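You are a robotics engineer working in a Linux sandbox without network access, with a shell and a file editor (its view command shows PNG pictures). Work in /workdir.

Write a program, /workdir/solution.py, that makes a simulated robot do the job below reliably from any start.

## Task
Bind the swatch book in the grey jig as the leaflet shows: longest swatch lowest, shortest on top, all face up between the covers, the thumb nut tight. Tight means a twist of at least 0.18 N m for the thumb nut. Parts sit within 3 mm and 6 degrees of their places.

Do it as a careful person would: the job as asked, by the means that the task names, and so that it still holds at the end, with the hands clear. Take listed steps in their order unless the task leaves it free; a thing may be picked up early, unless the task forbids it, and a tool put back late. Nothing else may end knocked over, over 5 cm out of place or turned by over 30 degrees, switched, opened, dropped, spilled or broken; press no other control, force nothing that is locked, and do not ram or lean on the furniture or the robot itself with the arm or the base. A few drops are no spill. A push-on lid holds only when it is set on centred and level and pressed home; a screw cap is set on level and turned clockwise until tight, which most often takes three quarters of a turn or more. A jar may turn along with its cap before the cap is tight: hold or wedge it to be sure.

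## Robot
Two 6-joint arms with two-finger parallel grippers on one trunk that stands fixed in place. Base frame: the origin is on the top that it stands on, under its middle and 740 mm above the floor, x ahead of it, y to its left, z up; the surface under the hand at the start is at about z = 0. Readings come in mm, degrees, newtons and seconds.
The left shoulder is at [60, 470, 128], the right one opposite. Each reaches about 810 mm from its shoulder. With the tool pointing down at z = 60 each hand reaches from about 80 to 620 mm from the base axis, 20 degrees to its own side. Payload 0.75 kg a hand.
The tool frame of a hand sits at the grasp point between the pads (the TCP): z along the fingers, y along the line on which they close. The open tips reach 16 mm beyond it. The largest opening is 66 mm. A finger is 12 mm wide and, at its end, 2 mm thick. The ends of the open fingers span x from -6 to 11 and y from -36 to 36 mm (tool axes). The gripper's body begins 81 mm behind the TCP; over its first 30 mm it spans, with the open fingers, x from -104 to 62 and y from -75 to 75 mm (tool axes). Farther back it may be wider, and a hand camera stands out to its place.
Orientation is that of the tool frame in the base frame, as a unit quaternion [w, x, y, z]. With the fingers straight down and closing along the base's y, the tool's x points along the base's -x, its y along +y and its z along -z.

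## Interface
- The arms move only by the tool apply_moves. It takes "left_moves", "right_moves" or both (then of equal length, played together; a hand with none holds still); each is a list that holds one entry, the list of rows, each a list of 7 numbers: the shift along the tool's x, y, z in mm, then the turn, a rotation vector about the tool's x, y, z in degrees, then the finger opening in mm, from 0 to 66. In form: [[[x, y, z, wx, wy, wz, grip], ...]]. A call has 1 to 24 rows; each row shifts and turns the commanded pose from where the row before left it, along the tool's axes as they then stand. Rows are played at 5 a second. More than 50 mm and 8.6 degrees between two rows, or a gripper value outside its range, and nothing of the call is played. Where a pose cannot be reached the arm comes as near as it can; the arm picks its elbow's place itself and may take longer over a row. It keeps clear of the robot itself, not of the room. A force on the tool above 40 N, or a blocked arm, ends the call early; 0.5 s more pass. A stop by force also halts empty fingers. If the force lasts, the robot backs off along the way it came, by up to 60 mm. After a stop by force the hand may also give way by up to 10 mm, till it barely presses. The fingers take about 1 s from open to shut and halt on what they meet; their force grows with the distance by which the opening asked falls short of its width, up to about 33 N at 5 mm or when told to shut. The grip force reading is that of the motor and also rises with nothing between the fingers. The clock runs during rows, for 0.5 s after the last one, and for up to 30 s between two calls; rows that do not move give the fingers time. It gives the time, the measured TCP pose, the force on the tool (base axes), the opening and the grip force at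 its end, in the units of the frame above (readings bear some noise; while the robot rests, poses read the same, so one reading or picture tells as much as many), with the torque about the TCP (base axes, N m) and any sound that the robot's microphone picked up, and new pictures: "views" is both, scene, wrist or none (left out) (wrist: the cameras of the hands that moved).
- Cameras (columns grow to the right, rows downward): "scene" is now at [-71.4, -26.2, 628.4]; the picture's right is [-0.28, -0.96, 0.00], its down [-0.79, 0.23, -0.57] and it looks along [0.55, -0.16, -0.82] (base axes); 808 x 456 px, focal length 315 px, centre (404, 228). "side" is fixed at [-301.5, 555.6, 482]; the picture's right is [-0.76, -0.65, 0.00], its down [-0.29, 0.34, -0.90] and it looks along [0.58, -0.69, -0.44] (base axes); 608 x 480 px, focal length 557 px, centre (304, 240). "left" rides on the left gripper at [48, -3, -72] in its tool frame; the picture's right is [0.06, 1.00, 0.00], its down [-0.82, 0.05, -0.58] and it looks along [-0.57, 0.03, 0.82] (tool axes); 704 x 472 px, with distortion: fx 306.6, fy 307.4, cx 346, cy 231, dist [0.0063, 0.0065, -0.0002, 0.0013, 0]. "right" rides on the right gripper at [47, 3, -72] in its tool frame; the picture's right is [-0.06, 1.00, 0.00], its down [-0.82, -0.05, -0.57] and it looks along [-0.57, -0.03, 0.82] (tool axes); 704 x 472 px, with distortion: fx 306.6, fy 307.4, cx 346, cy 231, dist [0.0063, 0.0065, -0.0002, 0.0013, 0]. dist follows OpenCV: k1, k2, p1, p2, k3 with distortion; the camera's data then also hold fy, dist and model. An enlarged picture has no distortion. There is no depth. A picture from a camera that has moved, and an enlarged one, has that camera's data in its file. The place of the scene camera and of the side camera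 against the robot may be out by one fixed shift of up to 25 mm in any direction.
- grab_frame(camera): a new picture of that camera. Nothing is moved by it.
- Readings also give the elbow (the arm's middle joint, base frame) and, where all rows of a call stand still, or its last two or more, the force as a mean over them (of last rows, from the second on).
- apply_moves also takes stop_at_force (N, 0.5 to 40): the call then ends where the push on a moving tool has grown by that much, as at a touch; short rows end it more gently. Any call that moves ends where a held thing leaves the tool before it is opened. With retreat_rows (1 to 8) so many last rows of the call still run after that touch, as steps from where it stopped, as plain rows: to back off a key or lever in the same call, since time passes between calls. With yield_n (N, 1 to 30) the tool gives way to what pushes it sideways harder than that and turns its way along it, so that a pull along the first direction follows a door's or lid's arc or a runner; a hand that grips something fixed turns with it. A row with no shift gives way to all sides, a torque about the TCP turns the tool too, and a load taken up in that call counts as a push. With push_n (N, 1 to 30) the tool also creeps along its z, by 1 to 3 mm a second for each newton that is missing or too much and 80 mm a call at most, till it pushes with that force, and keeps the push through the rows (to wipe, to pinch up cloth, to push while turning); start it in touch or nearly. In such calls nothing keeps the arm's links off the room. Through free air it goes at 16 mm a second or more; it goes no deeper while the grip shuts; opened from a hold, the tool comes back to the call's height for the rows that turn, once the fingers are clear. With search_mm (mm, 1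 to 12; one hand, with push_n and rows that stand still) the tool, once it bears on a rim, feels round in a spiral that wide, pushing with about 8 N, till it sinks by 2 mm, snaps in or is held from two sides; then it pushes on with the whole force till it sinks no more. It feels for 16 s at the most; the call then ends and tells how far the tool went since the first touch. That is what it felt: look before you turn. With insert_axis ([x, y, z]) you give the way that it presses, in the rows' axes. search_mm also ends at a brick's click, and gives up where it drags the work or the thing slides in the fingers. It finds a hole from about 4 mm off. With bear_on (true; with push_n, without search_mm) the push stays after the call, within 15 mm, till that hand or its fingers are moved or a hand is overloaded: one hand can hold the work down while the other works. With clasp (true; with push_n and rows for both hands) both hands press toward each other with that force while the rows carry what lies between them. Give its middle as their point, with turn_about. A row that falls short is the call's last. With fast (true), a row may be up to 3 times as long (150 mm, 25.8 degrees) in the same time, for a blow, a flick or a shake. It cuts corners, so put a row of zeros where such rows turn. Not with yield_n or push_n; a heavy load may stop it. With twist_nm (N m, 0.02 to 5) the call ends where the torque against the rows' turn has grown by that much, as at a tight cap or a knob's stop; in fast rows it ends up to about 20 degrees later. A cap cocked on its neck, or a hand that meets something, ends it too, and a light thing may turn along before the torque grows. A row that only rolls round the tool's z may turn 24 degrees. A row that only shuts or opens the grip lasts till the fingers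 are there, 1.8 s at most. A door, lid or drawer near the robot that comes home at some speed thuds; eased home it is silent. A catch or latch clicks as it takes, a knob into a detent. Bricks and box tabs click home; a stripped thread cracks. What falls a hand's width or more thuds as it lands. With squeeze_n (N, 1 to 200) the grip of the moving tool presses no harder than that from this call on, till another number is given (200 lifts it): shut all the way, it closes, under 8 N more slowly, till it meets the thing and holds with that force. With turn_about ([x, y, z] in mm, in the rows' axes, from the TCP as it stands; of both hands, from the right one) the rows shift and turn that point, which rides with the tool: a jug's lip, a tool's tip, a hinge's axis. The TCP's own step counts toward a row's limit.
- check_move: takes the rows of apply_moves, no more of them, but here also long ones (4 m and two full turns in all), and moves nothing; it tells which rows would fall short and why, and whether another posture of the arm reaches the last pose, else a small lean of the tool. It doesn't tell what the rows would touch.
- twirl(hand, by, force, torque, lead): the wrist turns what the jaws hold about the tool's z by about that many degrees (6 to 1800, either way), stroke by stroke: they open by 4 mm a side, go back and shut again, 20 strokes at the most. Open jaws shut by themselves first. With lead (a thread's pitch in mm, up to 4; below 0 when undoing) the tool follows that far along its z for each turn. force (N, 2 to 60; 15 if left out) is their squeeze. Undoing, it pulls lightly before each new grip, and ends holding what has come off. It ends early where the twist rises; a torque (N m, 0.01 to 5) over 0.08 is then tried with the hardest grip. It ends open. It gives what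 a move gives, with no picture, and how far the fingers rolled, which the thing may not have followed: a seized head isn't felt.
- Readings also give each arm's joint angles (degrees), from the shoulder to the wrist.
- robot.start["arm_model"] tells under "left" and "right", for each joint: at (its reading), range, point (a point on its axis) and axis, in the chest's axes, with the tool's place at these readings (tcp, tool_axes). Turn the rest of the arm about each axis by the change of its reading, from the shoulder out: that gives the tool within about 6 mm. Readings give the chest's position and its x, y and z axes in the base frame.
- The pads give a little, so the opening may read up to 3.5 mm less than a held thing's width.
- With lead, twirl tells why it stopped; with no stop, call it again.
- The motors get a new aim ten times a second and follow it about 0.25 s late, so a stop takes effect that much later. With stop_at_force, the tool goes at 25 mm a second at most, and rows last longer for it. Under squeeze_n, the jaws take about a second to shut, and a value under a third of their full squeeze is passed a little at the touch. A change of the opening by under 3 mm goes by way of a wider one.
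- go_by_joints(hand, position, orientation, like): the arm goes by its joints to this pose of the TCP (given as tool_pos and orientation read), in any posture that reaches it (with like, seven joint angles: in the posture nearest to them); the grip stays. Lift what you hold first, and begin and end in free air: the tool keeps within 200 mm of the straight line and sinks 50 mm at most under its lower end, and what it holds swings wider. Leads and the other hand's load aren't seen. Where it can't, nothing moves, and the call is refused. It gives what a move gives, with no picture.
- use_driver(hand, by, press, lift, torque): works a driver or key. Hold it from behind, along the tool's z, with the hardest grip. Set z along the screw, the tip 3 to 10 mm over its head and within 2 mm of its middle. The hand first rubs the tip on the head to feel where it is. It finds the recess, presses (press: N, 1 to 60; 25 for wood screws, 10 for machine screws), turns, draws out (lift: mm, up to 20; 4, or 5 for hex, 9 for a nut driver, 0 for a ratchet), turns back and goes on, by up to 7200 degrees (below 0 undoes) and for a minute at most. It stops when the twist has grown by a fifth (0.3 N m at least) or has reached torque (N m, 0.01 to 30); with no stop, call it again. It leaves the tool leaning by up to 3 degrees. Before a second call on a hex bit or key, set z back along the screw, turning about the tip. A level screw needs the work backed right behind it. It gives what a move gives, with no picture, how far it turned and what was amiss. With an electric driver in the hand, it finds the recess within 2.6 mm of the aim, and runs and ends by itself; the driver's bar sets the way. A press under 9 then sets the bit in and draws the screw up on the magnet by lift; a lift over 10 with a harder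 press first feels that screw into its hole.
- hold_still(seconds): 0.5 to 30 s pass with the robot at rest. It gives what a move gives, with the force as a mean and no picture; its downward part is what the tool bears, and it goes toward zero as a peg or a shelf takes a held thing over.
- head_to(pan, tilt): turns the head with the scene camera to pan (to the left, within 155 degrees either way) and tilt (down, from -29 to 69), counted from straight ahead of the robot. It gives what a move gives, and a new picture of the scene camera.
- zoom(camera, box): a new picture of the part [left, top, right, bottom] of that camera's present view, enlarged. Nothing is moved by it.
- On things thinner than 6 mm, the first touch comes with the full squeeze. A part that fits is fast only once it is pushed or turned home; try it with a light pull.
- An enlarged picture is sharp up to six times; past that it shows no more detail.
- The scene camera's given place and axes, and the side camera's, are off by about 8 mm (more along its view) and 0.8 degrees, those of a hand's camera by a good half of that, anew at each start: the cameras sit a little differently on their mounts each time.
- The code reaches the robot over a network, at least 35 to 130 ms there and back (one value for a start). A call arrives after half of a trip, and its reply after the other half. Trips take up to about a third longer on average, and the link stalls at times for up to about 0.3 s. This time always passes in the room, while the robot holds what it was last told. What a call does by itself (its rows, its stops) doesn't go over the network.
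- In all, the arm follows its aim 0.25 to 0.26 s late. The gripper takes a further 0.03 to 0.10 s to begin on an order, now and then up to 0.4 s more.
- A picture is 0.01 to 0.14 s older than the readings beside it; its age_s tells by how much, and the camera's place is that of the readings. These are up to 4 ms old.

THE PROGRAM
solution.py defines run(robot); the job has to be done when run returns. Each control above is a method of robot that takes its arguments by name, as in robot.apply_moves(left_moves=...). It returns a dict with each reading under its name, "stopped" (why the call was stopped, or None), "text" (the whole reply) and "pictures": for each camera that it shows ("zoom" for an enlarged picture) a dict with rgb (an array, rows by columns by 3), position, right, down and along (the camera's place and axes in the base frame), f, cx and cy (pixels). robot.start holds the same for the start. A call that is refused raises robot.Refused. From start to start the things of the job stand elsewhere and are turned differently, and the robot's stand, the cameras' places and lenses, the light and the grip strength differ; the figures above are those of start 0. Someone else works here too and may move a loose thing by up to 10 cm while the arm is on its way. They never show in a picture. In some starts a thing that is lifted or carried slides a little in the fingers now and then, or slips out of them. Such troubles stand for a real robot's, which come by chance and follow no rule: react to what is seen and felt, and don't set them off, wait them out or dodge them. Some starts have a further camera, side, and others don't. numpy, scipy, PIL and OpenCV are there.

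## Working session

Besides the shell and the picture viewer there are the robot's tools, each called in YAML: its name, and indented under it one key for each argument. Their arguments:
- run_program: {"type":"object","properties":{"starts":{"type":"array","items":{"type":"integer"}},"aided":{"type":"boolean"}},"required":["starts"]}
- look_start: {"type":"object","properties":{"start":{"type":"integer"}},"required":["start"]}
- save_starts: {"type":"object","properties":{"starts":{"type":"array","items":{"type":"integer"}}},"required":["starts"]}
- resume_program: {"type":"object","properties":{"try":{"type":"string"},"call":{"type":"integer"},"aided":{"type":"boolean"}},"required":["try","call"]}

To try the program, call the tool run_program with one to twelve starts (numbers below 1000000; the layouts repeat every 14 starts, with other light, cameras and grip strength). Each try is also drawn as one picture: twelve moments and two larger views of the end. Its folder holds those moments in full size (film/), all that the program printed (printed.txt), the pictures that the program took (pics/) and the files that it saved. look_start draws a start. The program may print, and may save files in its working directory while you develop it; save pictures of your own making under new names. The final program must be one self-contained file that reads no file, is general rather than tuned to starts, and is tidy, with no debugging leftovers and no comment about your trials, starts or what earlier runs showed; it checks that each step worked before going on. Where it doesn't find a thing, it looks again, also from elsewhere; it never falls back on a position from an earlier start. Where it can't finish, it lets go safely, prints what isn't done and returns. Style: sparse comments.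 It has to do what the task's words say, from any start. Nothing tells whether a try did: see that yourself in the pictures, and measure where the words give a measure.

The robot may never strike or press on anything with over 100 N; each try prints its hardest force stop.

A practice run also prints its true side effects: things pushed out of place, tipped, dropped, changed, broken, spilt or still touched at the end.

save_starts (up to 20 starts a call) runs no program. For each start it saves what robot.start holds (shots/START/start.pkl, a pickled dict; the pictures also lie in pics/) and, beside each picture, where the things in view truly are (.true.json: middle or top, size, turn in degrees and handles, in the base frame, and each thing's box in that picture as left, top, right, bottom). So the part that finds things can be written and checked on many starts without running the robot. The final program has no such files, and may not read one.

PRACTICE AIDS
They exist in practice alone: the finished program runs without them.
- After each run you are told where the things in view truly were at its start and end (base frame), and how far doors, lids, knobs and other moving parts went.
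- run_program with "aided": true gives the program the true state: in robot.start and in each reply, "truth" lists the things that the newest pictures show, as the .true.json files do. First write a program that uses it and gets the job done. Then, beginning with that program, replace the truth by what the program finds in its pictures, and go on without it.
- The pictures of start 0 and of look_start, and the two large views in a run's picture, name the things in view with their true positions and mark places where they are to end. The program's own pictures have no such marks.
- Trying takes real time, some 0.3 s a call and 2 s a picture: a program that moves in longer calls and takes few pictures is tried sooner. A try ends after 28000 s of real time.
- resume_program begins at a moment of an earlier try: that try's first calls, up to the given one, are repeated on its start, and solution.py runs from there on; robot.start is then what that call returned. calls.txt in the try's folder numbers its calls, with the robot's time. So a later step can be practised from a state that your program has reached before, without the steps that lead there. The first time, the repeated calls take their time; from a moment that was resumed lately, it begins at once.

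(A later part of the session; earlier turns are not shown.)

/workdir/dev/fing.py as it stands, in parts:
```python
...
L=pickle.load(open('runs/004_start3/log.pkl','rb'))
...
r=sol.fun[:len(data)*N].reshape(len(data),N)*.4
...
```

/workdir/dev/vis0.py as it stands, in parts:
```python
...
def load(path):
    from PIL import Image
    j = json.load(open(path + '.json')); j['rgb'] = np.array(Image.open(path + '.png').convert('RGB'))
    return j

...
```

```bash
cd /workdir; cat dev/base0.py dev/kin0.py dev/vis0.py dev/fing.py; cat solution.py
```

```text
import os, time, pickle
import numpy as np
from scipy.spatial.transform import Rotation as Rot
np.set_printoptions(precision=2, suppress=True, linewidth=160)

def q2R(q):
    return Rot.from_quat([q[1], q[2], q[3], q[0]]).as_matrix()

def down(yaw=0, pitch=0):
    return Rot.from_euler('z', yaw, degrees=True).as_matrix() @ Rot.from_euler('y', pitch, degrees=True).as_matrix() @ np.diag([-1., 1, -1])

LOG = []
class Arm:
    def __init__(s, robot, name):
        s.r, s.n = robot, name
        s.last = robot.start
        s.p = np.array(robot.start[name + '_tool_pos'], float)
        s.R = q2R(robot.start[name + '_orientation'])
        s.g = 66
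    def meas(s):
        return np.array(s.last[s.n + '_tool_pos'], float), q2R(s.last[s.n + '_orientation'])
    def go(s, p, R=None, g=None, step=30, views='none', hold=0, **kw):
        R = s.R if R is None else R
        p = np.array(p, float)
        g = s.g if g is None else g
        rv = Rot.from_matrix(s.R.T @ R).as_rotvec()
        n = int(max(1, np.ceil(np.linalg.norm(p - s.p) / step), np.ceil(np.degrees(np.linalg.norm(rv)) / 7)))
        rows = []
        Rk = s.R
        for k in range(n):
            rows.append([*(Rk.T @ (p - s.p) / n), *np.degrees(rv / n), g])
            Rk = Rk @ Rot.from_rotvec(rv / n).as_matrix()
        rows += [[0] * 6 + [g]] * hold
        rows = [[float(x) for x in r] for r in rows]
        for i in range(0, len(rows), 24):
            lastc = i + 24 >= len(rows)
            a = {s.n + '_moves': [rows[i:i + 24]]}
            if lastc and views != 'none': a['views'] = views
            s.last = s.r.apply_moves(**a, **kw)
        s.p, s.R, s.g = p, R, g
        mp, mR = s.meas()
        print(s.n, 't', s.last['t'], 'cmd', p, 'err', mp - p, 'rot', np.degrees(Rot.from_matrix(mR @ R.T).as_rotvec()), 'F', s.last[s.n + '_wrist_force'], 'w', s.last[s.n + '_width'], s.last['stopped'])
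        LOG.append(s.last)
        return s.last
class Kin:
    def __init__(s, start, name):
        m = start['arm_model'][name]
        s.idx = [0, 1, 3, 4, 5, 6]
        s.q0 = np.array(m['at'])[s.idx]
        s.c = np.array(start['chest position'])
        s.pt = np.array(m['point'])[s.idx] + s.c
        s.ax = np.array(m['axis'])[s.idx]; s.ax /= np.linalg.norm(s.ax, axis=1)[:, None]
        s.p0 = np.array(m['tcp']) + s.c
        u, _, vt = np.linalg.svd(np.array(m['tool_axes']).T)
        s.R0 = u @ vt
    def fk(s, q, jac=False):
        R, t = np.eye(3), np.zeros(3)
        A, P = [], []
        for i in range(6):
            A.append(R @ s.ax[i]); P.append(R @ s.pt[i] + t)
            Ri = Rot.from_rotvec(s.ax[i] * np.radians(q[i] - s.q0[i])).as_matrix()
            t = t + R @ (s.pt[i] - Ri @ s.pt[i]); R = R @ Ri
        p, Rt = R @ s.p0 + t, R @ s.R0
        if not jac: return p, Rt
        J = np.array([np.r_[np.cross(a, p - o) * np.pi / 180, a] for a, o in zip(A, P)]).T
        return p, Rt, J
    def ik(s, p, R, q):
        q = np.array(q, float)
        for _ in range(30):
            pp, RR, J = s.fk(q, True)
            e = np.r_[p - pp, np.degrees(Rot.from_matrix(R @ RR.T).as_rotvec())]
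            dq = np.linalg.solve(J, e)
            q += dq * min(1, 20 / np.abs(dq).max()) if np.abs(dq).max() > 0 else 0
            if np.abs(dq).max() < 1e-4: break
        return q
import cv2, json
import numpy as np
from scipy.spatial.transform import Rotation as Rot
np.set_printoptions(precision=2, suppress=True, linewidth=180)

def frame(R=np.eye(3), p=(0, 0, 0)):
    T = np.eye(4); T[:3, :3] = R; T[:3, 3] = p
    return T
def rotv(v): return Rot.from_rotvec(np.asarray(v, float), degrees=True).as_matrix()
def vrot(R): return Rot.from_matrix(R[:3, :3]).as_rotvec(degrees=True)
def twist(d): return frame(rotv(d[3:]), d[:3])
def untwist(T): return np.r_[T[:3, 3], vrot(T)]
def inv(T): return frame(T[:3, :3].T, -T[:3, :3].T @ T[:3, 3])
def act(T, P): return np.asarray(P, float) @ T[:3, :3].T + T[:3, 3]
def flat(x, y, z, yaw): return frame(rotv([0, 0, yaw]), [x, y, z])
def ortho(M):
    u, _, vt = np.linalg.svd(M); return u @ vt
def tool_of(r, n):
    q = r[n + '_orientation']
    return frame(Rot.from_quat([q[1], q[2], q[3], q[0]]).as_matrix(), r[n + '_tool_pos'])

class Shot:
    def __init__(s, pic):
        s.rgb = pic['rgb']
        s.img = s.rgb.astype(np.float32)
        s.pose = frame(ortho(np.column_stack([pic['right'], pic['down'], pic['along']])), pic['position'])
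        s.f = np.array([pic['f'], pic.get('fy', pic['f'])]); s.c = np.array([pic['cx'], pic['cy']]) - 0.5
        s.dist = np.array(pic.get('dist', np.zeros(5)), float)
        s.size = np.array(s.rgb.shape[1::-1])
    def project(s, P):
        z = np.maximum(P[..., 2], 1e-3)
        x, y = np.clip(P[..., 0] / z, -3, 3), np.clip(P[..., 1] / z, -3, 3)
        k1, k2, p1, p2, _ = s.dist
        r2 = x * x + y * y
        k = 1 + r2 * (k1 + r2 * k2)
        return np.stack([x * k + 2 * p1 * x * y + p2 * (r2 + 2 * x * x), y * k + p1 * (r2 + 2 * y * y) + 2 * p2 * x * y], -1) * s.f + s.c
    def sample(s, uv, img=None):
        img = s.img if img is None else img
        m = uv.reshape(uv.shape[0], -1, 2).astype(np.float32)
        return cv2.remap(img, m[..., 0], m[..., 1], cv2.INTER_LINEAR, borderMode=cv2.BORDER_REPLICATE).reshape(uv.shape[:-1] + img.shape[2:])
    def inside(s, uv, m=3):
        return ((uv > m) & (uv < s.size - 1 - m)).all(-1)

def load(path):
    from PIL import Image
    j = json.load(open(path + '.json')); j['rgb'] = np.array(Image.open(path + '.png').convert('RGB'))
    return j

def draw(shot, uv, out, col=(255, 0, 0), sc=2, img=None, r=1):
    if img is None: img = cv2.resize(shot.rgb, None, fx=sc, fy=sc, interpolation=cv2.INTER_CUBIC)
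    for u in uv:
        if np.abs(u).max() < 5000: cv2.circle(img, tuple(int(round(((x + .5) * sc - .5) * 16)) for x in u), r * 16, col, -1, cv2.LINE_AA, 4)
    if out: cv2.imwrite(out, img[..., ::-1])
    return img
import sys; sys.path.insert(0,'dev')
from vis0 import *
import pickle, os
from scipy.optimize import least_squares
# finger lines for the +y finger, y relative to the inner face
G=dict(xa=5.,xb=-5.,zt=16.,xb2=-12.,th=2.,xa2=12.,y2=16., yb2=0., yt=0.)
def lines(g,w):
    out=[]
    for s in (1,-1):
        A=(g['xa'],s*(w/2+g['yt']),g['zt']);B=(g['xb'],s*(w/2+g['yt']),g['zt']);B2=(g['xb2'],s*(w/2+g['yb2']),-30)
        C=(g['xa'],s*(w/2+g['th']),g['zt']);C2=(g['xa2'],s*(w/2+g['y2']),-14)
        for a,b,n,t0,t1 in ((A,B,8,.25,.85),(B,B2,30,.06,1),(C2,C,20,.0,.92)):
            a,b=np.array(a),np.array(b); t=np.linspace(t0,t1,n)
            out.append((a+t[:,None]*(b-a),np.tile(-s*(b-a)/np.linalg.norm(b-a),(n,1))))
    return np.vstack([o[0] for o in out]),np.vstack([o[1] for o in out]),np.concatenate([[i]*len(o[0]) for i,o in enumerate(out)])
def geom(shot,T,P,Tn):
    uv=shot.project(act(T,P)); t=shot.project(act(T,P+.2*Tn))-uv; t/=np.linalg.norm(t,axis=1)[:,None]
    return uv,np.stack([t[:,1],-t[:,0]],1),t
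def measure(shot,T,P,Tn,gid,reach):
    uv,n,t=geom(shot,T,P,Tn)
    s=np.arange(-reach-4,reach+4.1,.5)
    C=shot.sample(uv[:,None,None]+s[None,:,None,None]*n[:,None,None]+np.arange(-1,2)[None,None,:,None]*t[:,None,None]).mean((2,3))
    d=np.zeros_like(C); d[:,2:-2]=C[:,4:]-C[:,:-4]
    inn=np.roll(C,7,1); sc=d*(inn<85); sc[:,:8]=0
    # first strong rise from inside
    k=np.argmax(sc*np.exp(-.5*(s/reach)**2),1).clip(1,len(s)-2); i=np.arange(len(P))
    a,b,c=d[i,k-1],d[i,k],d[i,k+1]
    off=s[k]+.5*np.clip(.5*(a-c)/np.minimum(a-2*b+c,-1e-6),-1,1)
    return uv+off[:,None]*n,(sc[i,k]>18)&shot.inside(uv+off[:,None]*n,6)
data=[]
for d in sorted(os.listdir('shots'),key=int):
    s=pickle.load(open(f'shots/{d}/start.pkl','rb'))
    for n in ('left','right'):
        sh=Shot(s['pictures'][n]); data.append([d+n,sh,inv(sh.pose)@tool_of(s,n),s[n+'_width']])
L=pickle.load(open('runs/004_start3/log.pkl','rb'))
seq=[r for r in L if r.get('pictures') and r['t']>25]
for r in seq:
    k=list(r['pictures'])[0]; sh=Shot(r['pictures'][k]); 
    if r['left_width']>20: data.append(['seq',sh,inv(sh.pose)@tool_of(r,'left'),r['left_width']])
keys=sorted({d[0] for d in data}); names=list(G)
x=np.r_[list(G.values()),np.zeros(6*len(keys))]
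def cam(T,d): return twist(d)@T
def unpack(x): return dict(zip(names,x)),{k:x[len(names)+6*i:][:6] for i,k in enumerate(keys)}
from scipy.sparse import lil_matrix
for reach in (28,20,10,5,3):
    g,D=unpack(x); obs=[]
    for k,sh,T,w in data:
        P,Tn,gid=lines(g,w); obs.append(measure(sh,cam(T,D[k]),P,Tn,gid,reach*sh.f[0]/306 if reach>5 else reach))
    def res(x):
        g,D=unpack(x); r=[]
        for (k,sh,T,w),(m,ok) in zip(data,obs):
            P,Tn,gid=lines(g,w); uv,n,t=geom(sh,cam(T,D[k]),P,Tn); r.append(((m-uv)*n).sum(1)*ok/max(.4,reach/8))
        for k in keys: r.append(D[k]/np.array([3,3,3,.3,.3,.3]))
        r.append([(g['yb2'])/.5,g['yt']/.5,(g['th']-2)/.2])
        return np.concatenate(r)
    N=len(lines(G,66)[0]); S=lil_matrix((len(res(x)),len(x)),dtype=int); S[:,:len(names)]=1
    for i,d in enumerate(data): j=len(names)+6*keys.index(d[0]); S[i*N:(i+1)*N,j:j+6]=1
    for i in range(len(keys)): S[len(data)*N+6*i:len(data)*N+6*i+6,len(names)+6*i:len(names)+6*i+6]=1
    sol=least_squares(res,x,jac_sparsity=S,loss='soft_l1',max_nfev=25,x_scale='jac'); x=sol.x
    g,D=unpack(x); print(reach,{k:round(float(v),2) for k,v in g.items()},np.median(np.abs(sol.fun)))
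A=np.array([D[k] for k in keys]); print(A.mean(0),A.std(0))
for side in ('left','right'):
    B=np.array([D[k] for k in keys if k.endswith(side)]); print(side,B.mean(0),B.std(0))
r=sol.fun[:len(data)*N].reshape(len(data),N)*.4
print(np.median(r[:68],0)); print(np.median(np.abs(r),1))
for j,i in enumerate((0,1,5,9,len(data)-1,len(data)-7)):
    k,sh,T,w=data[i]; P,Tn,gid=lines(g,w); draw(sh,sh.project(act(cam(T,D[k]),P)),f'pics/f{j}.png',sc=1)
import os, time, pickle
import numpy as np
from scipy.spatial.transform import Rotation as Rot
np.set_printoptions(precision=2, suppress=True, linewidth=160)

def q2R(q):
    return Rot.from_quat([q[1], q[2], q[3], q[0]]).as_matrix()

def down(yaw=0, pitch=0):
    return Rot.from_euler('z', yaw, degrees=True).as_matrix() @ Rot.from_euler('y', pitch, degrees=True).as_matrix() @ np.diag([-1., 1, -1])

LOG = []
class Arm:
    def __init__(s, robot, name):
        s.r, s.n = robot, name
        s.last = robot.start
        s.p = np.array(robot.start[name + '_tool_pos'], float)
        s.R = q2R(robot.start[name + '_orientation'])
        s.g = 66
    def meas(s):
        return np.array(s.last[s.n + '_tool_pos'], float), q2R(s.last[s.n + '_orientation'])
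    def go(s, p, R=None, g=None, step=30, views='none', hold=0, **kw):
        R = s.R if R is None else R
        p = np.array(p, float)
        g = s.g if g is None else g
        rv = Rot.from_matrix(s.R.T @ R).as_rotvec()
        n = int(max(1, np.ceil(np.linalg.norm(p - s.p) / step), np.ceil(np.degrees(np.linalg.norm(rv)) / 7)))
        rows = []
        Rk = s.R
        for k in range(n):
            rows.append([*(Rk.T @ (p - s.p) / n), *np.degrees(rv / n), g])
            Rk = Rk @ Rot.from_rotvec(rv / n).as_matrix()
        rows += [[0] * 6 + [g]] * hold
        rows = [[float(x) for x in r] for r in rows]
        for i in range(0, len(rows), 24):
            lastc = i + 24 >= len(rows)
            a = {s.n + '_moves': [rows[i:i + 24]]}
            if lastc and views != 'none': a['views'] = views
            s.last = s.r.apply_moves(**a, **kw)
        s.p, s.R, s.g = p, R, g
        mp, mR = s.meas()
        print(s.n, 't', s.last['t'], 'cmd', p, 'err', mp - p, 'rot', np.degrees(Rot.from_matrix(mR @ R.T).as_rotvec()), 'F', s.last[s.n + '_wrist_force'], 'w', s.last[s.n + '_width'], s.last['stopped'])
        LOG.append(s.last)
        return s.last
class Kin:
    def __init__(s, start, name):
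        m = start['arm_model'][name]
        s.idx = [0, 1, 3, 4, 5, 6]
        s.q0 = np.array(m['at'])[s.idx]
        s.c = np.array(start['chest position'])
        s.pt = np.array(m['point'])[s.idx] + s.c
        s.ax = np.array(m['axis'])[s.idx]; s.ax /= np.linalg.norm(s.ax, axis=1)[:, None]
        s.p0 = np.array(m['tcp']) + s.c
        u, _, vt = np.linalg.svd(np.array(m['tool_axes']).T)
        s.R0 = u @ vt
    def fk(s, q, jac=False):
        R, t = np.eye(3), np.zeros(3)
        A, P = [], []
        for i in range(6):
            A.append(R @ s.ax[i]); P.append(R @ s.pt[i] + t)
            Ri = Rot.from_rotvec(s.ax[i] * np.radians(q[i] - s.q0[i])).as_matrix()
            t = t + R @ (s.pt[i] - Ri @ s.pt[i]); R = R @ Ri
        p, Rt = R @ s.p0 + t, R @ s.R0
        if not jac: return p, Rt
        J = np.array([np.r_[np.cross(a, p - o) * np.pi / 180, a] for a, o in zip(A, P)]).T
        return p, Rt, J
    def ik(s, p, R, q):
        q = np.array(q, float)
        for _ in range(30):
            pp, RR, J = s.fk(q, True)
            e = np.r_[p - pp, np.degrees(Rot.from_matrix(R @ RR.T).as_rotvec())]
            dq = np.linalg.solve(J, e)
            q += dq * min(1, 20 / np.abs(dq).max()) if np.abs(dq).max() > 0 else 0
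            if np.abs(dq).max() < 1e-4: break
        return q

def run(robot):
    L, R = Arm(robot, 'left'), Arm(robot, 'right')
    L.go([300, 330, 260], down())
    R.go([300, -330, 260], down())
    rng = np.random.default_rng(0)
    out = []
    for A, sg in ((L, 1), (R, -1)):
        park = A.p.copy()
        base = np.array([270, 0, 120.])
        A.go(base + [0, 0, 40], down())
        def shot(tag):
            r = A.go(A.p, hold=2, views='wrist'); out.append((A.n, tag, A.p.copy(), A.R.copy(), r))
        for d in ([30, 0, 0], [-30, 0, 0], [0, 30, 0], [0, -30, 0], [0, 0, 30], [0, 0, -20]):
            A.go(base + d); A.go(base); shot(str(d))
        for k, rv in enumerate(([8, 0, 0], [-8, 0, 0], [0, 8, 0], [0, -8, 0], [0, 0, 8], [0, 0, -8])):
            A.go(base, Rot.from_rotvec(rv, degrees=True).as_matrix() @ down()); A.go(base, down()); shot('r' + str(rv))
        for p, yaw, pitch in [([240, 0, 100], 0, 0), ([300, 0, 100], 0, 0), ([330, 0, 100], 0, 0), ([270, 0, 180], 0, 0), ([270, 0, 180], 0, 20), ([300, 0, 140], 30, 10), ([300, 0, 140], -30, 10), ([320, 0, 150], -60 * sg, 10), ([320, 0, 150], 70 * sg, 10)]:
            A.go(p, down(yaw, pitch)); shot('v')
        A.go(park, down())
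    pickle.dump(out, open('out.pkl', 'wb'))
```

View /workdir/start0/pics/000_scene.png

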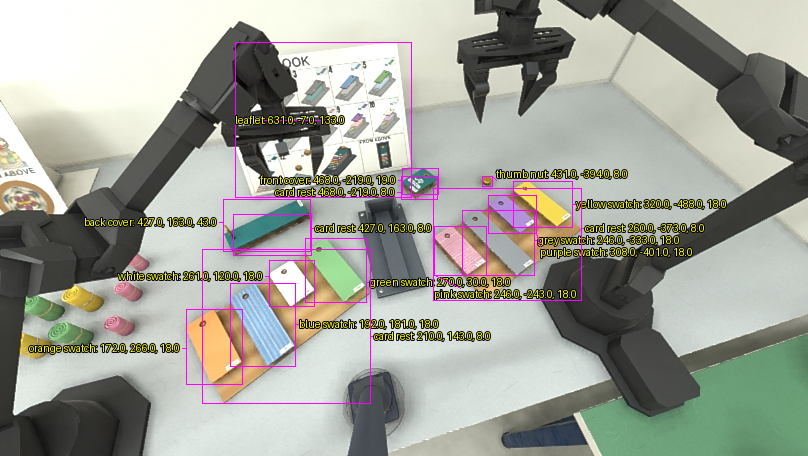

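```bash
cd /workdir; python3 - <<'E'
import re
s=open('dev/fing.py').read()
s=s.replace("seq=[r for r in L if r.get('pictures') and r['t']>25]","""for i,r in enumerate(L):
    if 't' not in r: L[i]={**L[i-1],**r}
seq=[r for r in L if r.get('pictures') and r['t']>25]""")
open('dev/fing.py','w').write(s)
E
time python3 dev/fing.py && python3 dev/mont.py pics/m.png 3 0.75 pics/f[0-5].png; cat dev/mont.py; cat dev/t1.py
```

```text
28 {'xa': 8.19, 'xb': -1.99, 'zt': 15.19, 'xb2': -18.26, 'th': 2.02, 'xa2': 14.15, 'y2': 14.68, 'yb2': 4.55, 'yt': 0.21} 0.11227407045843078
20 {'xa': 7.96, 'xb': -1.8, 'zt': 16.26, 'xb2': -17.42, 'th': 2.45, 'xa2': 13.94, 'y2': 16.21, 'yb2': 4.28, 'yt': 0.22} 0.07897538680864295
10 {'xa': 7.79, 'xb': -1.76, 'zt': 16.06, 'xb2': -17.78, 'th': 3.36, 'xa2': 14.0, 'y2': 15.97, 'yb2': 4.49, 'yt': 0.18} 0.0895832799405009
5 {'xa': 7.87, 'xb': -1.63, 'zt': 15.79, 'xb2': -18.02, 'th': 3.51, 'xa2': 14.06, 'y2': 15.85, 'yb2': 4.65, 'yt': 0.13} 0.12634332797852693
3 {'xa': 7.91, 'xb': -1.6, 'zt': 15.67, 'xb2': -18.09, 'th': 3.49, 'xa2': 14.09, 'y2': 15.74, 'yb2': 4.71, 'yt': 0.11} 0.17347870854249012
[-0.81  0.31  0.42  0.24  0.32 -0.31] [5.17 4.52 6.02 1.75 1.91 1.62]
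left [-0.74  0.14  2.05  0.06  0.15 -0.3 ] [5.71 3.46 5.56 0.34 2.3  1.56]
right [-0.83  0.47 -1.26  0.44  0.49 -0.32] [4.65 5.42 6.09 2.46 1.42 1.69]
[-0.01 -0.01 -0.03 -0.    0.    0.01  0.02  0.04  0.    0.04 -0.    0.   -0.02 -0.02 -0.01 -0.02 -0.02 -0.01 -0.01 -0.01 -0.   -0.03 -0.02 -0.01 -0.01 -0.   -0.01 -0.01 -0.
 -0.01  0.   -0.01 -0.02 -0.    0.01  0.03  0.01  0.    0.    0.01 -0.01 -0.    0.    0.    0.   -0.01  0.   -0.03  0.    0.    0.   -0.    0.    0.    0.    0.    0.    0.
 -0.02 -0.01 -0.05 -0.03  0.    0.    0.    0.04  0.    0.01  0.    0.03 -0.02  0.    0.03 -0.01 -0.    0.01 -0.02  0.   -0.01  0.    0.01  0.   -0.   -0.01 -0.01  0.    0.
  0.01  0.01 -0.02  0.    0.   -0.    0.   -0.   -0.01  0.03  0.03  0.02  0.03  0.    0.01  0.    0.   -0.    0.    0.   -0.   -0.01  0.   -0.   -0.02  0.   -0.01 -0.01  0.  ]
[0.04 0.07 0.05 0.04 0.07 0.07 0.05 0.05 0.05 0.06 0.07 0.06 0.08 0.05 0.05 0.14 0.07 0.04 0.05 0.05 0.07 0.22 0.1  0.06 0.06 0.06 0.   0.08 0.06 0.05 0.05 0.04 0.05 0.06 0.1
 0.06 0.05 0.07 0.04 0.05 0.05 0.05 0.08 0.06 0.1  0.05 0.09 0.06 0.08 0.06 0.07 0.05 0.23 0.05 0.06 0.06 0.07 0.05 0.06 0.07 0.05 0.   0.05 0.   0.06 0.05 0.06 0.07 0.5  0.4
 0.36 0.09 0.43 0.18 0.38 0.67 0.32 0.75 0.18 0.22]
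import sys
from PIL import Image, ImageDraw
def mont(files, out, cols=2, scale=1.0):
    ims=[Image.open(f).convert('RGB') for f in files]
    w=max(i.width for i in ims); h=max(i.height for i in ims)
    rows=(len(ims)+cols-1)//cols
    W=Image.new('RGB',(w*cols,h*rows))
    for k,(im,f) in enumerate(zip(ims,files)):
        W.paste(im,((k%cols)*w,(k//cols)*h))
        ImageDraw.Draw(W).text(((k%cols)*w+3,(k//cols)*h+3),f.split('/')[-1],fill=(255,0,0))
    if scale!=1: W=W.resize((int(W.width*scale),int(W.height*scale)),Image.LANCZOS)
    W.save(out)
if __name__=='__main__':
    out=sys.argv[1]; cols=int(sys.argv[2]); sc=float(sys.argv[3])
    mont(sys.argv[4:],out,cols,sc)
import sys; sys.path.insert(0,'dev')
from vis0 import *
import pickle
from scipy.optimize import least_squares
G=dict(bw=54.6,bx0=-191,bx1=37,bz=9.6,ww=36,wx=23.5,wz=61,wf=-11,rw=18,rz=19,sy=45.3,sx0=-180,sx1=26.6,sr=4.)
def line(a,b,step=4,trim=2):
    a,b=np.array(a,float),np.array(b,float); L=np.linalg.norm(b-a)
    t=np.linspace(trim/L,1-trim/L,max(2,int(round(L/step))))
    return a+t[:,None]*(b-a),np.tile((b-a)/L,(len(t),1))
def jig(g):
    bw,x0,x1,bz,ww,wx,wz,wf,rw,rz=[g[k] for k in 'bw bx0 bx1 bz ww wx wz wf rw rz'.split()]
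    def ln(a,b,n):
        a,b=np.array(a,float),np.array(b,float); t=np.linspace(.04,.96,n)
        return a+t[:,None]*(b-a),np.tile((b-a)/np.linalg.norm(b-a),(n,1))
    S=[ln((x0,-bw,bz),(x1,-bw,bz),40),ln((x1,-bw,bz),(x1,bw,bz),30),ln((x1,bw,bz),(x0,bw,bz),40),ln((x0,bw,bz),(x0,-bw,bz),20),
       ln((wf,-ww,wz),(wx,-ww,wz),12),ln((wx,-ww,wz),(wx,ww,wz),24),ln((wx,ww,wz),(wf,ww,wz),12)]
    return np.vstack([s[0] for s in S]),np.vstack([s[1] for s in S]),np.concatenate([[i]*len(s[0]) for i,s in enumerate(S)])
def geom(shot,T,P,Tn):
    uv=shot.project(act(T,P)); t=shot.project(act(T,P+.2*Tn))-uv; t/=np.linalg.norm(t,axis=1)[:,None]
    return uv,np.stack([-t[:,1],t[:,0]],1),t
def jac(shot,T,P,uv,n):
    return np.stack([((shot.project(act(T@twist(.05*e),P))-uv)*n).sum(1)/.05 for e in np.eye(6)],1)
def profile(shot,uv,n,t,reach):
    s=np.arange(-reach,reach+.1,.5)
    pts=uv[:,None,None]+s[None,:,None,None]*n[:,None,None]+np.arange(-2,3)[None,None,:,None]*t[:,None,None]
    return s,shot.sample(pts).mean(2)
def fit(shot,T,P,Tn,sig,reaches=(30,14,6,3)):
    rng=np.random.default_rng(0)
    for reach in reaches:
        uv,n,t=geom(shot,T,P,Tn); J=jac(shot,T,P,uv,n)
        s,C=profile(shot,uv,n,t,reach+3)
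        g=C.mean(2); d=np.zeros_like(g); d[:,2:-2]=g[:,4:]-g[:,:-4]
        inn=np.roll(g,5,1)
        S=np.clip(d/40,0,1)*np.clip((inn-48)/10,0,1)*np.clip((150-inn)/30,0,1); ok=shot.inside(uv); S[~ok]=0
        if reach>6:
            mu,cov=np.zeros(6),np.diag(np.array(sig)**2.)*(reach/30)**2
            for w in (8,6,4,3,2,2):
                B=cv2.GaussianBlur(S,(0,1),w*reach/15,sigmaY=1e-3)
                H=rng.multivariate_normal(mu,cov,1500)
                ix=np.clip(np.round((H@J.T-s[0])*2).astype(int),0,len(s)-1)
                sc=B[np.arange(len(P)),ix].sum(1); E=H[np.argsort(-sc)[:80]]
                mu,cov=E.mean(0),np.cov(E.T)*1.3
            T=T@twist(mu); continue
        k=np.argmax(d*(S>0.05)*np.exp(-.5*(s/reach)**2),1).clip(1,len(s)-2); i=np.arange(len(P))
        a,b,c=d[i,k-1],d[i,k],d[i,k+1]
        off=s[k]+.5*np.clip(.5*(a-c)/np.minimum(a-2*b+c,-1e-6),-1,1); w0=(S[i,k]>.6)*1.
        x=np.zeros(6)
        for sc in (3,2,1.2,1,1):
            r=off-J@x; w=w0*np.clip(1-(r/sc)**2,0,1)**2
            x=np.linalg.solve(J.T@(w[:,None]*J)/.1+np.diag(1/np.array(sig)**2.),J.T@(w*off)/.1)
        T=T@twist(x)
    return T,w>.2,uv+off[:,None]*n,n
if __name__=='__main__':
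    run=sys.argv[1]
    o=pickle.load(open(f'runs/{run}/out.pkl','rb'))
    Tj=flat(376.93,0,0,0)
    P,Tn,gid=jig(G)
    res=[]
    for k,(n,tag,p,R,r) in enumerate(o):
        sh=Shot(r['pictures'][n]); T0=inv(sh.pose)@Tj
        T,ok,uv,nn=fit(sh,T0,P,Tn,[8,8,6,2,2,2])
        true=Tj@inv(T)
        print(k,n,tag.ljust(14),ok.sum(),np.bincount(gid[ok],minlength=7),'dp',true[:3,3]-sh.pose[:3,3],'drot',vrot(true@inv(sh.pose)),'jig',(sh.pose@T)[:3,3]-Tj[:3,3],'q',r[n+'_joint angles'])
        im=draw(sh,sh.project(act(T,P)),None,(255,255,0)); draw(sh,uv[ok],f'pics/f{k}.png',img=im)
        res.append((n,tag,sh.pose,T,ok,uv,nn))
    pickle.dump(res,open(f'runs/{run}_fit.pkl','wb'))/workdir/dev/fing.py:17: RuntimeWarning: invalid value encountered in divide
  uv=shot.project(act(T,P)); t=shot.project(act(T,P+.2*Tn))-uv; t/=np.linalg.norm(t,axis=1)[:,None]

real	2m8.652s
user	2m5.761s
sys	0m1.267s
```

View /workdir/pics/m.png

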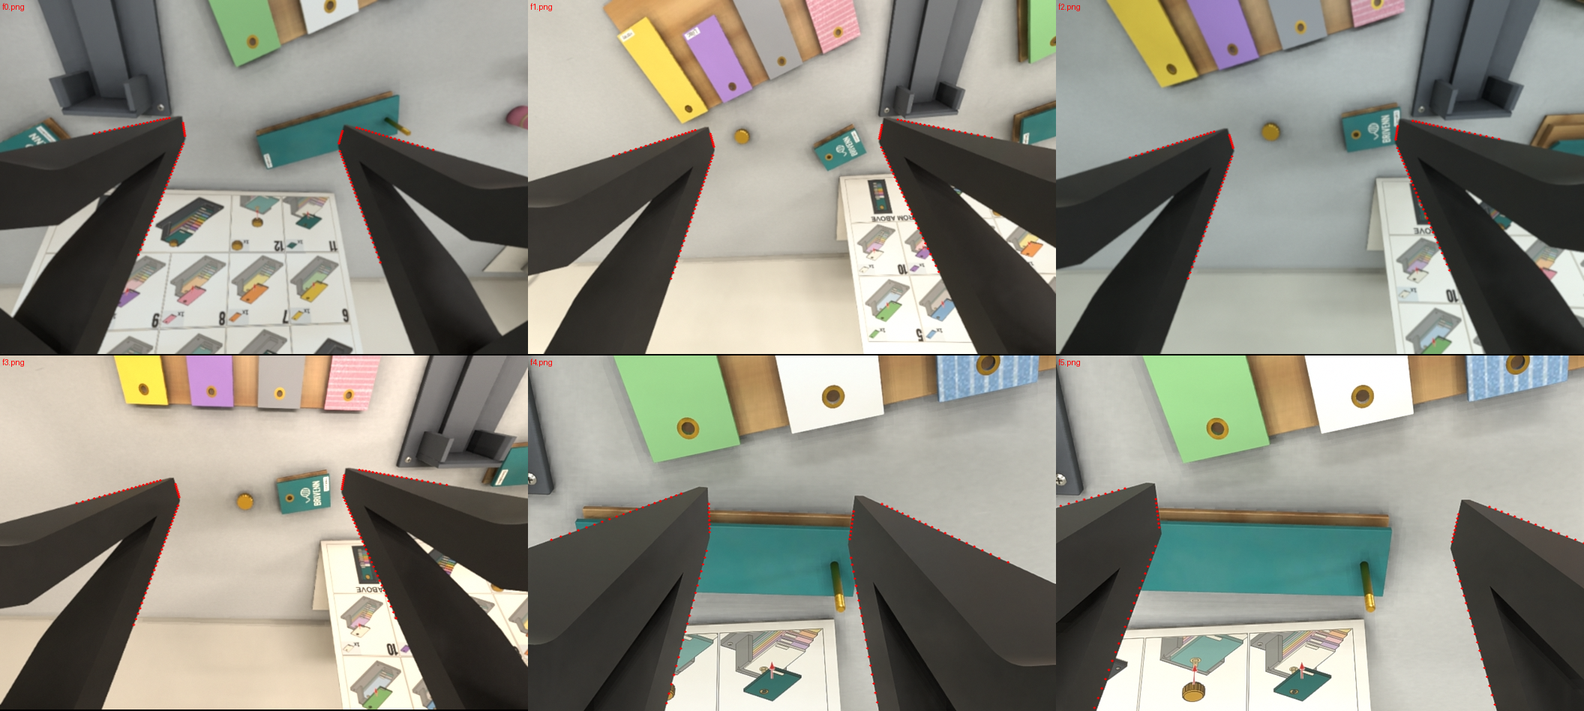

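```bash
cd /workdir; python3 - <<'E'
import json,glob,pickle,numpy as np
np.set_printoptions(precision=2,suppress=True,linewidth=160)
for s in range(14):
    T={}
    for f in glob.glob(f'shots/{s}/pics/*.true.json'):
        j=json.load(open(f)); j=j if isinstance(j,list) else j.get('things',j)
        for t in j: T.setdefault(t['name'],t)
    if s==0: print(T['leaflet'],T['back cover'],T['thumb nut'],list(T))
    print(s,*[f"{k[:5]} {np.round(T[k]['centre']).astype(int)} {T[k]['yaw']:.0f}" for k in ('leaflet','back cover','front cover','thumb nut') if k in T])
st=pickle.load(open('shots/0/start.pkl','rb')); m=st['arm_model']['left']
print(m)
A=np.array(m['tool_axes']); print('roll axis point in tool', A@(np.array(m['point'][6])-m['tcp']), A@np.array(m['axis'][6]))
E
```

```text
{'name': 'leaflet', 'centre': [631.0, -7.0, 133.0], 'size': [420.0, 193.0, 265.0], 'yaw': -90.0, 'tilt': 0, 'foot_top_z': [0.0, 265.0], 'box': [0, 83, 238, 270]} {'name': 'back cover', 'centre': [427.0, 163.0, 43.0], 'size': [54.0, 186.0, 55.0], 'yaw': 20.0, 'tilt': 0, 'foot_top_z': [16.0, 71.0], 'box': [71, 253, 160, 318]} {'name': 'thumb nut', 'centre': [431.0, -394.0, 8.0], 'size': [26.0, 26.0, 15.0], 'yaw': -93.0, 'tilt': 0, 'foot_top_z': [0.0, 15.0], 'box': [320, 186, 332, 195]} ['back cover', 'grey swatch', 'blue swatch', 'green swatch', 'yellow swatch', 'orange swatch', 'pink swatch', 'purple swatch', 'white swatch', 'front cover', 'thumb nut', 'card rest', 'leaflet']
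0 leafl [631  -7 133] -90 back  [427 163  43] 20 front [ 468 -219   19] -153 thumb [ 431 -394    8] -93
1 leafl [644 -35 133] -90 back  [456 215  43] -25 front [ 435 -200   19] 167 thumb [ 501 -196    8] -80
2 leafl [620 162 133] -91 back  [488 282  38] 1 front [428 -61  19] -171 thumb [ 426 -209    8] -13
3 leafl [629  49 133] -84 back  [453 165  43] 0 front [ 444 -172   19] -163 thumb [ 484 -252    8] 87
4 leafl [640  11 133] -89 back  [409 121  43] 4 front [ 453 -240   19] -170 thumb [ 468 -334    8] -98
5 leafl [609 -66 133] -89 back  [450  98  43] 3 front [ 433 -193   19] 144 thumb [ 424 -359    8] -99
6 leafl [636 107 133] -96 back  [384 255  43] -3 front [461 -59  19] -172 thumb [ 467 -248    8] -80
7 leafl [567  27 133] -95 back  [357 229  43] -2 front [ 397 -188   19] 168 thumb [ 392 -350    8] -85
8 leafl [ 620 -132  133] -94 back  [425 150  43] 11 front [ 429 -233   19] -175 thumb [ 421 -360    8] 74
9 leafl [654  35 133] -93 back  [466 265  43] 3 front [450  -6  19] -168 thumb [ 497 -225    8] -66
10 leafl [632  58 133] -98 back  [458 149  43] 2 front [ 488 -241   19] -162 thumb [ 432 -360    8] -32
11 leafl [641  63 133] -91 back  [398 329  43] 9 front [ 401 -138   19] -177 thumb [ 473 -154    8] 167
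12 leafl [ 641 -163  133] -91 back  [451 117  43] 18 front [ 441 -192   19] -173 thumb [ 410 -373    8] -21
13 leafl [ 617 -152  133] -96 back  [444 224  43] 2 front [ 409 -232   19] 149 thumb [ 376 -346    8] -60
{'at': [55.67, 40.6, 0.0, 27.05, 0.13, 113.75, 55.12], 'range': [[-175.0, 175.0], [-104.0, 70.0], [0.0, 0.0], [2.0, 178.0], [-175.0, 175.0], [-105.0, 126.0], [-175.0, 175.0]], 'point': [[60.0, 470.0, -48.0], [60.0, 470.0, 0.0], [60.0, 470.0, 0.0], [195.6, 271.5, 189.1], [299.9, 118.7, 265.1], [352.1, 42.3, 303.2], [350.5, 44.3, 198.5]], 'axis': [[0.0, 0.0, -1.0], [0.8258, 0.564, 0.0], [0.0, 0.0, 0.0], [0.8258, 0.564, 0.0], [-0.5216, 0.7637, -0.3804], [0.8262, 0.5633, -0.0021], [0.0155, -0.019, 0.9997]], 'slides': [False, False, False, False, False, False, False], 'tcp': [349.1, 46.1, 103.5], 'tool_axes': [[-0.9998, 0.0096, 0.0149], [0.0098, 0.9998, 0.0188], [-0.0147, 0.019, -0.9997]]}
roll axis point in tool [ -0.     0.   -95.03] [-0. -0. -1.]
```

View /workdir/start0/pics/000_side.png

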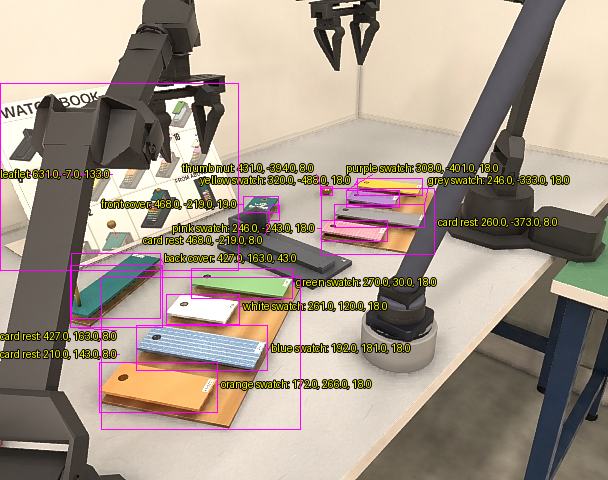

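```bash
cd /workdir; ls runs/002_start3/pics/*.png runs/004_start3/pics/*.png | tr '\n' ' '; python3 - <<'E'
import pickle,numpy as np
for run in ('002_start3','004_start3'):
    L=pickle.load(open(f'runs/{run}/log.pkl','rb'))
    for i,r in enumerate(L):
        if r.get('pictures'):
            for k,p in r['pictures'].items(): print(run,i,k,np.round(p['position']),np.round(p['along'],2),round(p['f']))
E
```

```text
runs/002_start3/pics/000_left.png runs/002_start3/pics/000_right.png runs/002_start3/pics/000_scene.png runs/002_start3/pics/000_side.png runs/002_start3/pics/003_scene.png runs/002_start3/pics/004_zoom.png runs/002_start3/pics/005_zoom.png runs/002_start3/pics/006_left.png runs/002_start3/pics/007_zoom.png runs/002_start3/pics/008_left.png runs/002_start3/pics/008_scene.png runs/002_start3/pics/009_left.png runs/002_start3/pics/010_left.png runs/002_start3/pics/011_left.png runs/002_start3/pics/012_zoom.png runs/002_start3/pics/015_left.png runs/002_start3/pics/016_left.png runs/002_start3/pics/017_zoom.png runs/002_start3/pics/020_right.png runs/002_start3/pics/021_zoom.png runs/002_start3/pics/022_right.png runs/002_start3/pics/025_right.png runs/004_start3/pics/000_left.png runs/004_start3/pics/000_right.png runs/004_start3/pics/000_scene.png runs/004_start3/pics/000_side.png runs/004_start3/pics/003_scene.png runs/004_start3/pics/004_zoom.png runs/004_start3/pics/005_zoom.png runs/004_start3/pics/006_zoom.png runs/004_start3/pics/007_side.png runs/004_start3/pics/008_zoom.png runs/004_start3/pics/009_zoom.png runs/004_start3/pics/010_left.png runs/004_start3/pics/011_zoom.png runs/004_start3/pics/012_left.png runs/004_start3/pics/014_zoom.png runs/004_start3/pics/015_left.png runs/004_start3/pics/016_zoom.png runs/004_start3/pics/017_left.png runs/004_start3/pics/019_zoom.png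 runs/004_start3/pics/020_left.png runs/004_start3/pics/021_zoom.png runs/004_start3/pics/022_left.png runs/004_start3/pics/023_zoom.png runs/004_start3/pics/024_left.png runs/004_start3/pics/026_zoom.png runs/004_start3/pics/028_left.png runs/004_start3/pics/029_zoom.png runs/004_start3/pics/030_left.png runs/004_start3/pics/032_zoom.png runs/004_start3/pics/033_left.png runs/004_start3/pics/034_zoom.png runs/004_start3/pics/035_left.png runs/004_start3/pics/036_zoom.png runs/004_start3/pics/037_left.png runs/004_start3/pics/039_zoom.png runs/004_start3/pics/040_left.png runs/004_start3/pics/041_zoom.png runs/004_start3/pics/042_left.png runs/004_start3/pics/043_zoom.png runs/004_start3/pics/044_left.png runs/004_start3/pics/046_zoom.png 002_start3 2 zoom [-53.  -0. 646.] [ 0.71 -0.   -0.71] 796
002_start3 3 zoom [-53.  -0. 646.] [ 0.71 -0.   -0.71] 1115
002_start3 4 left [242.  -2. 222.] [ 0.58  0.03 -0.82] 307
002_start3 5 zoom [243.  -2. 222.] [ 0.58  0.03 -0.82] 666
002_start3 6 scene [-53.  -0. 646.] [ 0.71 -0.   -0.71] 367
002_start3 6 left [245.  -6. 158.] [ 0.58  0.02 -0.81] 307
002_start3 7 left [185.  -8. 143.] [ 0.57  0.04 -0.82] 307
002_start3 8 left [268. 113. 146.] [ 0.54  0.19 -0.82] 307
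002_start3 9 left [264. 116. 126.] [ 0.56  0.17 -0.81] 307
002_start3 10 zoom [264. 116. 126.] [ 0.56  0.17 -0.81] 1040
002_start3 12 left [453. 118. 191.] [-0.03  0.57 -0.82] 307
002_start3 13 left [458. 134. 152.] [-0.03  0.57 -0.82] 307
002_start3 14 zoom [457. 134. 151.] [-0.03  0.57 -0.82] 634
002_start3 16 right [ 399. -246.  131.] [ 0.57 -0.03 -0.82] 307
002_start3 17 zoom [ 399. -246.  131.] [ 0.57 -0.03 -0.82] 810
002_start3 18 right [ 434. -126.  133.] [ 0.13 -0.56 -0.82] 307
002_start3 20 right [203.   4. 172.] [ 0.57 -0.05 -0.82] 307
004_start3 2 scene [-68.   0. 629.] [ 0.57  0.   -0.82] 367
004_start3 3 zoom [-67.   0. 629.] [ 0.57  0.   -0.82] 2212
004_start3 4 zoom [-67.   0. 629.] [ 0.57  0.   -0.82] 2212
004_start3 5 zoom [-67.   0. 629.] [ 0.57  0.   -0.82] 1140
004_start3 6 side [-365.  553.  451.] [ 0.71 -0.6  -0.37] 659
004_start3 7 zoom [-365.  553.  451.] [ 0.71 -0.6  -0.37] 3969
004_start3 8 zoom [-365.  553.  451.] [ 0.71 -0.6  -0.37] 2004
004_start3 9 left [252.  -2. 242.] [ 0.58  0.03 -0.82] 307
004_start3 10 zoom [252.  -2. 242.] [ 0.58  0.03 -0.82] 900
004_start3 11 left [282.  -3. 252.] [ 0.35  0.03 -0.94] 307
004_start3 12 zoom [282.  -3. 252.] [ 0.35  0.03 -0.94] 900
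004_start3 13 left [296.  -9. 198.] [ 0.41  0.05 -0.91] 307
004_start3 14 zoom [296.  -9. 198.] [ 0.41  0.05 -0.91] 901
004_start3 15 left [308. 163. 188.] [ 0.03 -0.57 -0.82] 307
004_start3 16 zoom [308. 163. 188.] [ 0.03 -0.57 -0.82] 906
004_start3 17 left [374. 157. 161.] [ 0.03 -0.58 -0.82] 307
004_start3 18 zoom [374. 157. 161.] [ 0.03 -0.58 -0.82] 901
004_start3 19 left [239. 154. 156.] [ 0.03 -0.57 -0.82] 307
004_start3 20 zoom [239. 154. 156.] [ 0.03 -0.57 -0.82] 900
004_start3 21 left [294. 112. 202.] [ 0.43 -0.38 -0.82] 307
004_start3 22 zoom [294. 112. 202.] [ 0.43 -0.38 -0.82] 900
004_start3 24 left [253. 194. 328.] [ 0.57  0.03 -0.82] 307
004_start3 25 zoom [253. 194. 328.] [ 0.57  0.03 -0.82] 721
004_start3 26 left [252. 195. 328.] [ 0.57  0.03 -0.82] 307
004_start3 27 zoom [252. 195. 328.] [ 0.57  0.03 -0.82] 721
004_start3 28 left [252. 195. 328.] [ 0.57  0.03 -0.82] 307
004_start3 29 zoom [252. 195. 328.] [ 0.57  0.03 -0.82] 721
004_start3 30 left [252. 195. 328.] [ 0.57  0.03 -0.82] 307
004_start3 31 zoom [252. 195. 328.] [ 0.57  0.03 -0.82] 721
004_start3 32 left [252. 195. 328.] [ 0.57  0.03 -0.82] 307
004_start3 33 zoom [252. 195. 328.] [ 0.57  0.03 -0.82] 721
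004_start3 34 left [252. 195. 328.] [ 0.57  0.03 -0.82] 307
004_start3 35 zoom [252. 195. 328.] [ 0.57  0.03 -0.82] 721
004_start3 36 left [252. 195. 329.] [ 0.57  0.03 -0.82] 307
004_start3 37 zoom [252. 195. 329.] [ 0.57  0.03 -0.82] 721
004_start3 38 left [252. 195. 329.] [ 0.57  0.03 -0.82] 307
004_start3 39 zoom [252. 195. 329.] [ 0.57  0.03 -0.82] 721
```

```bash
cd /workdir; P=runs/002_start3/pics; python3 dev/mont.py pics/m.png 3 0.75 $P/008_left.png $P/010_left.png $P/011_left.png $P/016_left.png $P/017_zoom.png $P/020_right.png $P/021_zoom.png $P/022_right.png runs/004_start3/pics/016_zoom.png
```

```text
(no output)
```

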